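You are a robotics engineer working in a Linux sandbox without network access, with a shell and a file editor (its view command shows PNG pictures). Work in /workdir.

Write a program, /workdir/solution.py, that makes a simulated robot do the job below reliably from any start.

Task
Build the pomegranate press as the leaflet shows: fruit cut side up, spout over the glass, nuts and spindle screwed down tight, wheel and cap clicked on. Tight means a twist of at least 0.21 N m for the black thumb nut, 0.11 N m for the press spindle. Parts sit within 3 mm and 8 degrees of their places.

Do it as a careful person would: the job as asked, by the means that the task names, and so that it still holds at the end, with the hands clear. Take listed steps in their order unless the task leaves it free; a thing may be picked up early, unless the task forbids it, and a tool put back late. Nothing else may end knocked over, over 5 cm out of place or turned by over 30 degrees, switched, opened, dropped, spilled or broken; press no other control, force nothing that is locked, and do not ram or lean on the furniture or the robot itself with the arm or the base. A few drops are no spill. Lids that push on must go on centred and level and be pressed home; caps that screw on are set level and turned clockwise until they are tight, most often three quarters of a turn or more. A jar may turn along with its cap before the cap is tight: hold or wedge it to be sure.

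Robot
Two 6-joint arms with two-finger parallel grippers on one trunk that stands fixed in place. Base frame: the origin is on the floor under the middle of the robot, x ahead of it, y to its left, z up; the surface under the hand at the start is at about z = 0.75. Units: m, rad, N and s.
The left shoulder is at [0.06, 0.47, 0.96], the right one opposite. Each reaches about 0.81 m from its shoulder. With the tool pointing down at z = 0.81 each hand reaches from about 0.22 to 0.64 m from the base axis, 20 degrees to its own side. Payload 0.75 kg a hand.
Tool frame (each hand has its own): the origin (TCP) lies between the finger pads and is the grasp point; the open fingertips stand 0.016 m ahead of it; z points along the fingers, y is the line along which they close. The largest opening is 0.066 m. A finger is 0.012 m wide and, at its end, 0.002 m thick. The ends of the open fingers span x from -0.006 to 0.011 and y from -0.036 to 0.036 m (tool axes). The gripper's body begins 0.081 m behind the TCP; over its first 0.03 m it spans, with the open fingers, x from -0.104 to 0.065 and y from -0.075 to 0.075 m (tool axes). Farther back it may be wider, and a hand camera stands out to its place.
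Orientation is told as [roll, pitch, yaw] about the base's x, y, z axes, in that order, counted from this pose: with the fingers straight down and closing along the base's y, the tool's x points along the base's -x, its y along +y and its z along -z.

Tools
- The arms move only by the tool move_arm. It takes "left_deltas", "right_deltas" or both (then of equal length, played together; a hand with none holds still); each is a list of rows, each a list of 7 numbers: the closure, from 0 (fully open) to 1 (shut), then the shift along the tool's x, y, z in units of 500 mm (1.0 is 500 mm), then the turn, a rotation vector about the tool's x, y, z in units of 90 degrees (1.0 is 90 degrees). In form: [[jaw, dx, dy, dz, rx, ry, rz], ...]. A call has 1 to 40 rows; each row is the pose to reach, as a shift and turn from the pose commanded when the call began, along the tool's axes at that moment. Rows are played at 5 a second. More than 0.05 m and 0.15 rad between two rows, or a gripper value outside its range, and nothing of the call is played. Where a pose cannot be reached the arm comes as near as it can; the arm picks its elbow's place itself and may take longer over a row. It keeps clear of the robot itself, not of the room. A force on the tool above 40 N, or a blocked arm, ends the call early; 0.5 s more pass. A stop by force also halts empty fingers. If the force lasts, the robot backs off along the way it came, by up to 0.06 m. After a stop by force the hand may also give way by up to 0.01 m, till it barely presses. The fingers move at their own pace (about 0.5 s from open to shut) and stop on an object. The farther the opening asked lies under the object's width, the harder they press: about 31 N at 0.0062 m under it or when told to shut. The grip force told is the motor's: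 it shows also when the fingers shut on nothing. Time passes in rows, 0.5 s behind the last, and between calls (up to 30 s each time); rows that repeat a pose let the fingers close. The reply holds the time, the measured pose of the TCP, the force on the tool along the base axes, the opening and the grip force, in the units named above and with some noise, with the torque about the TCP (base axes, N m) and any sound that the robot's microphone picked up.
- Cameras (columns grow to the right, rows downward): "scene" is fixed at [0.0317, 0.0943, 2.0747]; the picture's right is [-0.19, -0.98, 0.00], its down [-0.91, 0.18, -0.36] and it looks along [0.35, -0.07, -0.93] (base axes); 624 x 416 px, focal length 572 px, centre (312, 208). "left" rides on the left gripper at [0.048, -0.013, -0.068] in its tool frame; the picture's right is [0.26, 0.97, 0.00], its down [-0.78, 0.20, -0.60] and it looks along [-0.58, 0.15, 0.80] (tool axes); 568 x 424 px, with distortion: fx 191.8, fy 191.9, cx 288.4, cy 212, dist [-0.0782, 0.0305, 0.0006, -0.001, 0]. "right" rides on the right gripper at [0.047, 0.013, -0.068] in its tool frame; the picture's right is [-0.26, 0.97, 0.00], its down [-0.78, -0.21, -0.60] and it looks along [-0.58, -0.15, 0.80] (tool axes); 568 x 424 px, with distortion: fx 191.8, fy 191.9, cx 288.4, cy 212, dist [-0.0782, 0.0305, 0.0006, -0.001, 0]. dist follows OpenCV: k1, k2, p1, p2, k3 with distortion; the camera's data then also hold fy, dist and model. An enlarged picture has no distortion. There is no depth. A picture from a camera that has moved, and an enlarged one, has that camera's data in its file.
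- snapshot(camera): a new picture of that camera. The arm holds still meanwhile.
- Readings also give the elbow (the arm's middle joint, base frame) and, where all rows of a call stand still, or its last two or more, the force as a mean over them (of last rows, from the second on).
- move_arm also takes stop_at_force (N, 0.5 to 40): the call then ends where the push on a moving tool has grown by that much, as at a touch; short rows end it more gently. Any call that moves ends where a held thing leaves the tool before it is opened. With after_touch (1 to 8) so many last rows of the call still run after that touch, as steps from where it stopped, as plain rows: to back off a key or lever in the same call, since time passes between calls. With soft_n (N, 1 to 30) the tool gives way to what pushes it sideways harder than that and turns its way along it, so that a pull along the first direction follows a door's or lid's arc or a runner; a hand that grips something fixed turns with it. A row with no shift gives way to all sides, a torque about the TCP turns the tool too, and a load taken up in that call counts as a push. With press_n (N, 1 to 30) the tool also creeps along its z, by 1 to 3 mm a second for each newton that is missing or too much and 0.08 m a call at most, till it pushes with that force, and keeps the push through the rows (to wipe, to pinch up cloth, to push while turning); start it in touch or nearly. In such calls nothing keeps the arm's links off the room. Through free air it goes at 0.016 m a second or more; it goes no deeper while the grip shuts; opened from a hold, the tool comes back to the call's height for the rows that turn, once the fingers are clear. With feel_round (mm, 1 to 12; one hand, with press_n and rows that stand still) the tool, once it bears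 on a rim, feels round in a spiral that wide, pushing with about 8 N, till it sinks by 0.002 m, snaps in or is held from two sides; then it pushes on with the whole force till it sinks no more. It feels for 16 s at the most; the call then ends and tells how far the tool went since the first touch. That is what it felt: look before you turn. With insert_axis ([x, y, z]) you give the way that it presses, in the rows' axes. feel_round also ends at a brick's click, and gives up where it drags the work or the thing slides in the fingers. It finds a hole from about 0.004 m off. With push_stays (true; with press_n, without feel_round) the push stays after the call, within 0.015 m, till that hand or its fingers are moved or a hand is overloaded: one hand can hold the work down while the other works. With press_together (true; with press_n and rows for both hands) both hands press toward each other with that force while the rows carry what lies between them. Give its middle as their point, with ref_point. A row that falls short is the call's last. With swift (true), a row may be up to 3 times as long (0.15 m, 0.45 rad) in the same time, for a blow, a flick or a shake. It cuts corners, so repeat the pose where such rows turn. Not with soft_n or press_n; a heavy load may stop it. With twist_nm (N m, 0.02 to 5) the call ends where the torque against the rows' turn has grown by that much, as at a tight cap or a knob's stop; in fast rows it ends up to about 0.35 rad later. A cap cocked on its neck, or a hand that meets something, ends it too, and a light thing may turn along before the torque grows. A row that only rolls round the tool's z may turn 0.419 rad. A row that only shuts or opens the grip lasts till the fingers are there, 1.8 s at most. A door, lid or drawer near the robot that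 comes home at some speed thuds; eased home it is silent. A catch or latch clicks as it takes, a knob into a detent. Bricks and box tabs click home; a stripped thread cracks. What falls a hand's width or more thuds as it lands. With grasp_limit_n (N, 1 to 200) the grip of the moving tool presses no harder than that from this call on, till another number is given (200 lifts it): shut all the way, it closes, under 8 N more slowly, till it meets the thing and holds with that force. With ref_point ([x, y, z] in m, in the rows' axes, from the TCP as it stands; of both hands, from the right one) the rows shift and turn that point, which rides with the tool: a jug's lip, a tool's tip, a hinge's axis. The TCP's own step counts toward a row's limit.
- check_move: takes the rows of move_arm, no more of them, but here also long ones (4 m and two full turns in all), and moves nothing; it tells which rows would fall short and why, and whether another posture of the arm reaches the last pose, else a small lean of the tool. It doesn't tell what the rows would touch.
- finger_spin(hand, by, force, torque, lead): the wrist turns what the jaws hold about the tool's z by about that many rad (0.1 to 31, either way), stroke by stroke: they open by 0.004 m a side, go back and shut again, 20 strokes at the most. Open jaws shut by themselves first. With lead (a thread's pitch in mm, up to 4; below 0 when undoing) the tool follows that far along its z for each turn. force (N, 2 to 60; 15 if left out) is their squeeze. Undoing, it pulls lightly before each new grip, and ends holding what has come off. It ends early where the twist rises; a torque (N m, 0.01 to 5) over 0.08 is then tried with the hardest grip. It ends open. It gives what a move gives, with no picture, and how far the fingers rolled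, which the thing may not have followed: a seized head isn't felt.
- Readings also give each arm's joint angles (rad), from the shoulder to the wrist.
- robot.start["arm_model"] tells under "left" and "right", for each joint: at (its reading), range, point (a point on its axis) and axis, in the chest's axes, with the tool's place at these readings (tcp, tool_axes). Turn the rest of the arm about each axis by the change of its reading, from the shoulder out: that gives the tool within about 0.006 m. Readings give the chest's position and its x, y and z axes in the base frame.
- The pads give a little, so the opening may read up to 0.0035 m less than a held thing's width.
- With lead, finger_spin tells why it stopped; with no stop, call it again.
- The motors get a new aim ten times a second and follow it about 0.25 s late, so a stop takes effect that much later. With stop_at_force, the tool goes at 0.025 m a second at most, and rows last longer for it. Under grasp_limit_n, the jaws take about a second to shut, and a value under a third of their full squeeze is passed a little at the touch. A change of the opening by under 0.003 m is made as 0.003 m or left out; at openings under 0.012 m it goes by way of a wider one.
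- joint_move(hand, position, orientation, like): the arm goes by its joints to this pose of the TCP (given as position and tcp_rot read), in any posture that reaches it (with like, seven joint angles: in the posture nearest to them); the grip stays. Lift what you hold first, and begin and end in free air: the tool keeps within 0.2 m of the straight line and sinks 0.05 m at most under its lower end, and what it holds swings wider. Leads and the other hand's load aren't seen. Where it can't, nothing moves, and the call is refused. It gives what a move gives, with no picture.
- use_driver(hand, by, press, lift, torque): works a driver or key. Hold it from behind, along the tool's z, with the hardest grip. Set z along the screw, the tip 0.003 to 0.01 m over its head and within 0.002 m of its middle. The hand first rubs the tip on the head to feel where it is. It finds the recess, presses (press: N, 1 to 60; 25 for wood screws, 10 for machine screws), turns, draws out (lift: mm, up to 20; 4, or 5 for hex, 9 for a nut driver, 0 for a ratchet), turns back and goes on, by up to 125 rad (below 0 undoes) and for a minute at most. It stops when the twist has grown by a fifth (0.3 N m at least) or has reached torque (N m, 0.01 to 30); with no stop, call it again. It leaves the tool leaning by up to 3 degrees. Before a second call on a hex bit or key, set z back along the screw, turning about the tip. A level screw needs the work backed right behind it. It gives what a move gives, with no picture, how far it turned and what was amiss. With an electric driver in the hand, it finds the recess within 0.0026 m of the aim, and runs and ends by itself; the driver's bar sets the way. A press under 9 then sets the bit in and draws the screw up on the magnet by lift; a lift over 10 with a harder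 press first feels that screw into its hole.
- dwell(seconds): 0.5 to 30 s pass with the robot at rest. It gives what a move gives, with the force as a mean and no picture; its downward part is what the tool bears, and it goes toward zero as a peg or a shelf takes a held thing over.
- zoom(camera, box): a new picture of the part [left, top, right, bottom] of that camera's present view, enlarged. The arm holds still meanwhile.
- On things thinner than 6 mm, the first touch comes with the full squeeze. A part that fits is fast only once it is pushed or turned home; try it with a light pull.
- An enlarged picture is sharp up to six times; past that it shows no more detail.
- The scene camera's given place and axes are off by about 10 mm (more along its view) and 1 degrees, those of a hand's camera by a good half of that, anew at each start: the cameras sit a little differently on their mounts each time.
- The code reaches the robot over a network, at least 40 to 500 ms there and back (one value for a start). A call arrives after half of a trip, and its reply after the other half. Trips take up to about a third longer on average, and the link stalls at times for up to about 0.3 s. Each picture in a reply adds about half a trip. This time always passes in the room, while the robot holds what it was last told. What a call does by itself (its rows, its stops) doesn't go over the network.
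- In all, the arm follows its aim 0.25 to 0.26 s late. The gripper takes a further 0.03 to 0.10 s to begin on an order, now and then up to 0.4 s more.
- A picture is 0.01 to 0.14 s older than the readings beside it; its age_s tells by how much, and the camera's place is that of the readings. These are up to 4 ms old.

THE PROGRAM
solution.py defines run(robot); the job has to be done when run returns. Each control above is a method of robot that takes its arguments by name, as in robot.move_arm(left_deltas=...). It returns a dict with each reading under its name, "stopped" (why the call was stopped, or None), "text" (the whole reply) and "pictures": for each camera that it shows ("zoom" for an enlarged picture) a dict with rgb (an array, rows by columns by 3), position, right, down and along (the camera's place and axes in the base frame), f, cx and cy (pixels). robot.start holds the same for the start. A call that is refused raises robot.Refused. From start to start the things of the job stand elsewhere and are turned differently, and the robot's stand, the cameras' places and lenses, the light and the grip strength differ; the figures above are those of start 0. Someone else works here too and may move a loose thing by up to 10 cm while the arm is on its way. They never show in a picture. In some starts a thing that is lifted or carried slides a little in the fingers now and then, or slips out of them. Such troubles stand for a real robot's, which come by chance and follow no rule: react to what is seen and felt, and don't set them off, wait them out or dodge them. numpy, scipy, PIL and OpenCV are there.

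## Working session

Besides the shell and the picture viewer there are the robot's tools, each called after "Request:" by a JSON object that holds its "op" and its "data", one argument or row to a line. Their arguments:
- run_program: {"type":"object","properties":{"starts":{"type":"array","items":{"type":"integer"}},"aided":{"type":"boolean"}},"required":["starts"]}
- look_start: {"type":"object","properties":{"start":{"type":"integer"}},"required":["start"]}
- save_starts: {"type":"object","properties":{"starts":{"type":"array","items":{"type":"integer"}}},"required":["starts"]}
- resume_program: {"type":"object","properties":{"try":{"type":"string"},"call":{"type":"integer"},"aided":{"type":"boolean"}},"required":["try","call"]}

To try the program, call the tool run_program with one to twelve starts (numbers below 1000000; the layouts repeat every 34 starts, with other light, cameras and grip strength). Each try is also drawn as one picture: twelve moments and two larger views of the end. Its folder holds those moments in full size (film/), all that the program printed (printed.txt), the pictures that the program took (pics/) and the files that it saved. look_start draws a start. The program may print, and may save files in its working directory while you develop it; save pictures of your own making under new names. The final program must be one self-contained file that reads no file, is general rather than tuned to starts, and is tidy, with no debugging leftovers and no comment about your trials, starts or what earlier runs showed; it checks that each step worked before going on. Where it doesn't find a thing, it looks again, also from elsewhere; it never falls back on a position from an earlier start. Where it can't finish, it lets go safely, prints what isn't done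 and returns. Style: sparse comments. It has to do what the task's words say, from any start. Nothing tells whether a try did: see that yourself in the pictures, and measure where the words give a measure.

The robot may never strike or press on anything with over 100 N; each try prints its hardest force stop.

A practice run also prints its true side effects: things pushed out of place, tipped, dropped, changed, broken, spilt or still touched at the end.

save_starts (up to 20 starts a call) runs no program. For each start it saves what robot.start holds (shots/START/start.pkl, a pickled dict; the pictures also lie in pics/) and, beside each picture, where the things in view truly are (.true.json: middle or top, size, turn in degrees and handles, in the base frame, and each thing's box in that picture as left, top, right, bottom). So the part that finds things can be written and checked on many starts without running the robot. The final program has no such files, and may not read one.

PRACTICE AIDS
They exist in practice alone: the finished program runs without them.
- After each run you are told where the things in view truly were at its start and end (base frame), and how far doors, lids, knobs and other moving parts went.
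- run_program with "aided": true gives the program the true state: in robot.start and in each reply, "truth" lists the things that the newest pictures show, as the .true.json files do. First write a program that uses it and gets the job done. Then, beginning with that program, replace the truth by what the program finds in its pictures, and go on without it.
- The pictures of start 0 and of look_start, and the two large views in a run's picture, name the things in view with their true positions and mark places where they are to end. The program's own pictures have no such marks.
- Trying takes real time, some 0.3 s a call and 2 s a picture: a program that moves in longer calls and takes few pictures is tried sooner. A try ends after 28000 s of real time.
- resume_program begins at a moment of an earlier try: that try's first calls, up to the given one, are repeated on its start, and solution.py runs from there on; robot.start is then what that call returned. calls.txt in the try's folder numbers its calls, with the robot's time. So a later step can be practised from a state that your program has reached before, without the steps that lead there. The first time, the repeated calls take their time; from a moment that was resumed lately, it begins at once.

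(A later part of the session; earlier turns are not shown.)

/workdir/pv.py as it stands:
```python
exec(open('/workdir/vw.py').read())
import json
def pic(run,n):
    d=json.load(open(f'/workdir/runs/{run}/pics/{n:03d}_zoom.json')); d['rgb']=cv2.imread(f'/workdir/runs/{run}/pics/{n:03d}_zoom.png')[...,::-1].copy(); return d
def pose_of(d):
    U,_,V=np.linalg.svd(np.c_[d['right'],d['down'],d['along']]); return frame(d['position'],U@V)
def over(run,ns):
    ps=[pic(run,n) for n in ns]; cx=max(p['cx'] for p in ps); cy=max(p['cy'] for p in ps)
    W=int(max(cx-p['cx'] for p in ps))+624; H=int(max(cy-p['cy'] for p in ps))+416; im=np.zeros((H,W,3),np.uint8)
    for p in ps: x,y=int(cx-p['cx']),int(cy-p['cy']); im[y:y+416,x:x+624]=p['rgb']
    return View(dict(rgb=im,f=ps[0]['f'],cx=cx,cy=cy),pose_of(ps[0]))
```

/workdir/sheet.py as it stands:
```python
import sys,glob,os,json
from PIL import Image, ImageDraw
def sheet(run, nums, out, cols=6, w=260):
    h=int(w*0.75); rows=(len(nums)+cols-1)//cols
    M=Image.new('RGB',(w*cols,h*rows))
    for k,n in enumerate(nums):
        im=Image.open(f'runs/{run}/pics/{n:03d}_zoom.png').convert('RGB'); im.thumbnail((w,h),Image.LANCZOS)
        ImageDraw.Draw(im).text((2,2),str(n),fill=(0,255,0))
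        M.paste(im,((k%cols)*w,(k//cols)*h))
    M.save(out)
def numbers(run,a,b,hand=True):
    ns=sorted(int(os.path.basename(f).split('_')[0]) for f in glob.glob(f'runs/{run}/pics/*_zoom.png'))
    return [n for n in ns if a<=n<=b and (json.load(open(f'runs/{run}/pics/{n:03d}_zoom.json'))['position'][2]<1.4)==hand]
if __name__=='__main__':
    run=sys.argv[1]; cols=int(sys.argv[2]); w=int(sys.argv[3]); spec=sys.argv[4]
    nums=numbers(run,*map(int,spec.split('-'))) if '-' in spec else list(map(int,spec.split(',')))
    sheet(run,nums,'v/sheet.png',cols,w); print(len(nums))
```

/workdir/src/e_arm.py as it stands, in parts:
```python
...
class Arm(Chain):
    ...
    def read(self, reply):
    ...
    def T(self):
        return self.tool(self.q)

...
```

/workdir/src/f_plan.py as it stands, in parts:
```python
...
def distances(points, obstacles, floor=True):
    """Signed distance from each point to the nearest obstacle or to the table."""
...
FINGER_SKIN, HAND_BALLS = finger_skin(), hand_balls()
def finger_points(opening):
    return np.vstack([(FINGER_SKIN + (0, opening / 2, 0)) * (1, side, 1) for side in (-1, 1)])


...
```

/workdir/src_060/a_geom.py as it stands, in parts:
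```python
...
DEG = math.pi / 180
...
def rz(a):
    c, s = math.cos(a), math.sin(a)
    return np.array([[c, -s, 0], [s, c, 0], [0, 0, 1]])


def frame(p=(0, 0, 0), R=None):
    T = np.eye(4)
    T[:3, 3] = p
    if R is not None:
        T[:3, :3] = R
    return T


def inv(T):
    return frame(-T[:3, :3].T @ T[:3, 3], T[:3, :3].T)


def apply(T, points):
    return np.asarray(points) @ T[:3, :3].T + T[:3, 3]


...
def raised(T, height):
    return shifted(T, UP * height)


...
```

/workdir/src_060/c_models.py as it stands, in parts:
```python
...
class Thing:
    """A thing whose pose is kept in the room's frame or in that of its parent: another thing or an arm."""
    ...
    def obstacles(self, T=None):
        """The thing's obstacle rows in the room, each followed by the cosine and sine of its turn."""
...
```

```bash
cd /workdir && export OMP_NUM_THREADS=1 OPENBLAS_NUM_THREADS=1 && cat > t162.py <<'EOF'
exec(open('/workdir/pv.py').read())
B=frame((0.379,-0.040,0.75),rz(-89*DEG))
stack=np.vstack([Thing(n,B@frame((0,0,z))).obstacles() for n,z in (('basket',.076),('plate',.112))])
for side,s in (('left',1),('right',-1)):
    M=frame((0.048,-0.013*s,-0.068),np.c_[[0.26*s,0.97,0],[-0.78,0.2*s,-0.6],[-0.58,0.15*s,0.8]])
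    for n in (596,605,616,622,629,630):
        d=pic('061_start162',n); T=pose_of(d)@inv(M); L=inv(B)@T
        out=[]
        for dz in ((0,) if n>625 else (T[2,3]-0.896,T[2,3]-0.874,T[2,3]-0.865)):
            U=raised(T,-dz)
            out.append([round(distances(apply(U,finger_points(o)),stack).min()*1e3) for o in (0.028,0.066)]+[round((distances(apply(U,HAND_BALLS[:,:3]),stack)-HAND_BALLS[:,3]).min()*1e3)])
        print(side,n,'tcp',L[:3,3]*1e3,'z',L[:3,2].round(2).tolist(),'y',L[:3,1].round(2).tolist(),out)
EOF
python t162.py; python sheet.py 061_start162 2 624 616,622,629,630; sed -n '/^class Arm/,/^class FixedCamera/p' src/e_arm.py
```

```text
left 596 tcp [-67.3  -9.  325.1] z [-0.26, 0.45, -0.86] y [0.96, 0.04, -0.27] [[18, 1, 61], [5, -3, 42], [0, -3, 34]]
left 605 tcp [-66.8  -7.6 315.9] z [-0.29, 0.48, -0.82] y [0.95, 0.04, -0.31] [[17, 0, 58], [3, -2, 40], [-1, -3, 32]]
left 616 tcp [-60.7 -15.4 307.1] z [-0.29, 0.55, -0.79] y [0.95, 0.05, -0.31] [[14, -1, 62], [1, -3, 44], [-2, -3, 37]]
left 622 tcp [-68.5  -9.5 253.7] z [-0.41, 0.66, -0.63] y [0.9, 0.15, -0.42] [[15, -1, 43], [1, -2, 28], [-1, -3, 21]]
left 629 tcp [-63.   -9.2 194.5] z [-0.38, 0.64, -0.67] y [0.91, 0.11, -0.41] [[53, 36, 88]]
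left 630 tcp [-63.   -9.2 194.5] z [-0.38, 0.64, -0.67] y [0.91, 0.11, -0.41] [[53, 36, 88]]
right 596 tcp [-67.5  -9.1 325.1] z [-0.26, 0.45, -0.86] y [0.89, 0.47, -0.03] [[19, 9, 62], [3, -1, 42], [-1, -2, 34]]
right 605 tcp [-67.   -7.6 316. ] z [-0.29, 0.48, -0.82] y [0.89, 0.46, -0.04] [[18, 9, 60], [2, -2, 40], [-2, -3, 32]]
right 616 tcp [-61.  -15.5 307.1] z [-0.29, 0.55, -0.79] y [0.9, 0.45, -0.01] [[15, 6, 64], [0, -3, 47], [-2, -3, 40]]
right 622 tcp [-68.7  -9.6 253.8] z [-0.41, 0.66, -0.63] y [0.87, 0.49, -0.06] [[17, 5, 50], [-1, -1, 31], [-1, -2, 23]]
right 629 tcp [-63.2  -9.3 194.6] z [-0.38, 0.64, -0.67] y [0.88, 0.47, -0.06] [[55, 47, 95]]
right 630 tcp [-63.2  -9.3 194.6] z [-0.38, 0.64, -0.67] y [0.88, 0.47, -0.06] [[55, 47, 95]]
4
class Arm(Chain):
    """Moves one arm by wanted joint readings, leading each joint by the dead band of its friction."""

    def __init__(self, robot, side):
        super().__init__(side, robot.start)
        self.robot, self.lens = robot, robot.start["pictures"][side]
        self.lag, self.jaw = np.zeros(6), 0.0
        self.held, self.as_taken, self.gripped, self.clicked = None, None, 0.0, False
        self.read(robot.start)

    def read(self, reply):
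        near = np.delete(np.array(reply[self.side + "_joint angles"], float), 2)
        q = self.joints(self.read_pose(reply), near)
        self.q = near if q is None or np.abs(q - near).max() > 0.1 else q
        self.opening = reply[self.side + "_grip_width"]
        self.force = np.array(reply[self.side + "_contact_force"])
        self.reply = reply
        self.clicked |= any(sound in reply["text"].partition("heard:")[2] for sound in ("snap", "click"))
        log(f"    {self.side} {self.T[:3, 3] * 1e3} w {self.opening * 1e3:.1f} F {self.force} {said(reply)}")  #DBG

    @property
    def T(self):
        return self.tool(self.q)

    def load(self):
        return None if self.held is None else apply(self.held.pose, self.held.kind.skin)

    def band(self, q):
        """How far each joint trails its aim for its friction, which grows with its load."""
        return DEAD_BAND + np.r_[0, np.abs(self.loads(q)[:2]) * (1.05e-3, 0.5e-3), 0, 0, 0]

    def rows(self, path):
        """The rows that take the arm through these joint readings, and the joint aim that they end on."""
        origin = inv(self.links(self.q + self.lag)[0])
        lead, last, rows = self.lag, self.q, []
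        for q in path:
            band = self.band(q)
            lead = np.clip(lead, -band, band)
            pace = np.minimum(np.abs(q - last) / 1.5e-3, 1 if norm(q - last) < 0.04 else 0.5)
            lead = lead + (band * np.sign(q - last) - lead) * pace
            T, last = origin @ self.links(q + lead)[0], q
            rows.append([self.jaw, *(T[:3, 3] / 0.5), *(rotvec(T[:3, :3]) / (math.pi / 2))])
        return rows, last + lead

    def took(self, reply, aim=None, free=False):
        self.read(reply)
        short = f"{self.side} hand out of reach" in reply["text"]
        self.lag = np.zeros(6) if aim is None or short or reply["stopped"] else aim - self.q
        if self.held and (self.opening < 0.5 * self.gripped or "left the tool" in str(reply["stopped"])):
            thing, self.held = self.held, None
            thing.dropped = True
            thing.lose("has left the fingers")
        if aim is not None and not reply["stopped"] and (short or free):
            miss = offset(self.links(self.q)[0], self.links(aim)[0])
            if norm(miss[:3]) > 0.035 or norm(miss[3:]) > 0.15:
                raise Trouble(f"the {self.side} arm has fallen short of its way")

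    def relax(self, share=1.0, dragged=0):
        """A free joint trails its aim by its dead band if it was just dragged along, and never by more."""
        band = self.band(self.q)
        self.lag += share * (np.where(dragged, dragged * band, np.clip(self.lag, -band, band)) - self.lag)

    def play(self, path, free=True, **options):
        while path:
            turn = np.cumsum(norm(np.diff([self.q] + path, axis=0)))
            count = max(1, min(40, int((turn < 2.2).sum())))
            part, path, before = path[:count], path[count:], self.q
            rows, aim = self.rows(part)
            lag = self.lag.copy()  #DBG
            self.took(self.robot.move_arm(**{self.side + "_deltas": rows}, **options), aim, free)
            moved(self, count, free, before, lag, part, aim)  #DBG
            if self.reply["stopped"]:
                if free and "stop_at_force" not in options:
                    raise Trouble(f"the {self.side} arm was stopped: {self.reply['stopped']}")
                return
            if free:
                went, least = (self.q - part[-6], 5e-3) if count > 5 else (self.q - before, 0.8e-3)
                way = np.sign(aim - part[-1])
                self.relax(min(0.25 + 1.5 * turn[count - 1], 1), way * (way * went > least))

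    def paced(self, legs, speed):
        """One joint reading per row along the legs, easing in and out of each."""
        path = []
        for leg in (leg for leg in legs if len(leg) > 1):
            poses = [self.links(q)[0] for q in leg]
            moves = np.array([offset(A, B) for A, B in zip(poses, poses[1:])])
            swings = np.abs(np.diff(leg, axis=0)) / 0.14
            # With the elbow nearly straight, its friction reads as a large force on the tool.
            swings[:, 1:3] *= np.maximum(1.3 / (np.array(leg)[1:, 2:3] - 0.15), 1)
            cost = np.max([norm(moves[:, :3]) / speed, norm(moves[:, 3:]) / 0.1, swings.max(1)], 0)
            marks = np.r_[0, np.cumsum(cost + 1e-9)]
            if marks[-1] < 0.01:
                continue
            count = int(marks[-1] + 2.0)
            strides = np.minimum(1, 0.4 * np.minimum(np.arange(count) + 1, count - np.arange(count)))
            while strides.sum() < marks[-1]:
                strides = np.insert(strides, count // 2, 1)
            stops = np.cumsum(strides) / strides.sum() * marks[-1]
            path += list(np.array([np.interp(stops, marks, joint) for joint in np.transpose(leg)]).T)
        return path

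    def follow(self, legs, speed=0.032, **options):
        path = self.paced(legs, speed)
        if path:
            self.play(path + path[-1:], **options)

    def leg(self, q, B, turns=0):
        """Joint readings from q to the pose B, the wrist going straight and the tool turning about the vertical."""
        A = self.tool(q)
        swing = yaw_of(B @ inv(A)) + turns * math.tau
        lean = rotvec(rz(-swing) @ B[:3, :3] @ A[:3, :3].T)
        start, end = (T[:3, 3] - T[:3, 2] * TOOL_LENGTH for T in (A, B))
        count = int(max(norm(end - start) / 0.012, (abs(swing) + norm(lean)) / 0.07)) + 1
        path = [q]
        for s in np.arange(1, count + 1) / count:
            R = rz(s * swing) @ rot(s * lean) @ A[:3, :3]
            q = self.readings(frame(start + s * (end - start) + R[:, 2] * TOOL_LENGTH, R), q)
            if q is None or np.abs(q - path[-1]).max() > 0.45:
                return None
            path.append(q)
        return path

    def line(self, T, speed=0.02, **options):
        leg = self.leg(self.q, T)
        if leg is None:
            raise Trouble(f"the {self.side} arm cannot go there")
        self.follow([leg], speed, **options)

    def stray(self, T, point):
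        """What is left to go to T, told at a point that rides with the tool."""
        now = self.T
        return np.r_[apply(T, point) - apply(now, point), rotvec(T[:3, :3] @ now[:3, :3].T)]

    def settle(self, T, point=(0, 0, 0.01), within=0.6 * MM, rise=0.0, slack=1.5 * MM, tries=5):
        """Closes in on T in small steps, coming down from `rise` above it, till the point is in place."""
        for step in range(tries):
            gap = self.stray(T, point)
            if norm(gap[:2]) < within and abs(gap[2]) < slack and norm(gap[3:]) < 0.8 * DEG:
                break
            if gap[2] < -slack:
                gap[2] = min(gap[2] + max(0.0, rise - (step + 1) * 2 * MM), 0)
            elif gap[2] < slack:
                gap[2] = -0.3 * MM
            gap[3:] *= 0.6
            now = self.T
            q = self.readings(nudged(now, lever(apply(now, point), now[:3, 3]) @ gap), self.q)
            if q is None:
                break
            self.play([q, q])
        log(f"settle {step} {np.round(self.stray(T, point) / np.repeat([MM, DEG], 3), 1)}")  #DBG
        return norm(self.stray(T, point)[:2])

    def roll(self, angle, step, lead=0.0, **options):
        """Turns the tool about its own axis, advancing by `lead` a turn; tells how far the wrist has gone."""
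        turns = np.linspace(0, angle, math.ceil(abs(angle) / step) + 1)
        rows = [[self.jaw, 0, 0, a / math.tau * lead / 0.5, 0, 0, a / (math.pi / 2)] for a in turns[1:]]
        before, aim = self.q[5], self.q + self.lag
        ahead = self.joints(self.links(aim)[0] @ frame((0, 0, angle / math.tau * lead)), aim)
        aim = np.r_[(aim if ahead is None else ahead)[:5], aim[5] + self.sign * angle]
        self.took(self.robot.move_arm(**{self.side + "_deltas": rows}, **options), aim)
        return self.sign * (self.q[5] - before)

    def set_jaw(self, opening, force=None):
        self.jaw = float(np.clip(1 - opening / FULL_OPENING, 0, 1))
        options = {} if force is None else {"grasp_limit_n": force}
        rows = [[self.jaw, 0, 0, 0, 0, 0, 0]] * (1 if force is None else 2)
        self.read(self.robot.move_arm(**{self.side + "_deltas": rows}, **options))

    def look(self, points, margin=1.15):
        """An enlarged picture of the hand's camera that takes in these points."""
        lens, size = self.lens, np.array(self.lens["rgb"].shape[1::-1])
        local = apply(inv(self.camera(self.q)[0]), points)
        slope = np.clip(local[:, :2] / np.maximum(local[:, 2:], 0.02), -1.3, 1.3)
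        r2 = np.minimum((slope ** 2).sum(1, keepdims=True), 1.5)
        pixels = slope * (1 + lens["dist"][0] * r2 + lens["dist"][1] * r2 ** 2) * lens["f"] + (lens["cx"], lens["cy"])
        share = np.clip((np.ptp(pixels, axis=0) * margin / size).max(), 1 / 6, 0.75)
        corner = np.clip((pixels.min(0) + pixels.max(0) - share * size) / 2, 0, (1 - share) * size)
        window = [int(v) for v in (*corner, *(corner + share * size))]
        for _ in range(3):
            before = self.links(self.q)[0]
            reply = self.robot.zoom(camera=self.side, box=window)
            picture = reply["pictures"]["zoom"]
            seen = camera_pose(picture) @ inv(self.nominal_mount)
            q = self.joints(seen, self.q)
            self.q = self.q if q is None else q
            if norm(offset(before, seen)[:3]) < 0.5 * MM:
                break
        return View(picture, self.camera(self.q)[0])

    def covers(self, points):
        """Which of these points, given in the tool's frame, lie in the picture of the hand's camera."""
        local = apply(inv(self.mount), points)
        return (np.abs(local[:, :2]) < (1.15, 0.95) * local[:, 2:]).all(1)

    def blockers(self):
        return [(fingers(self.opening, 1.5), self.T)]
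```

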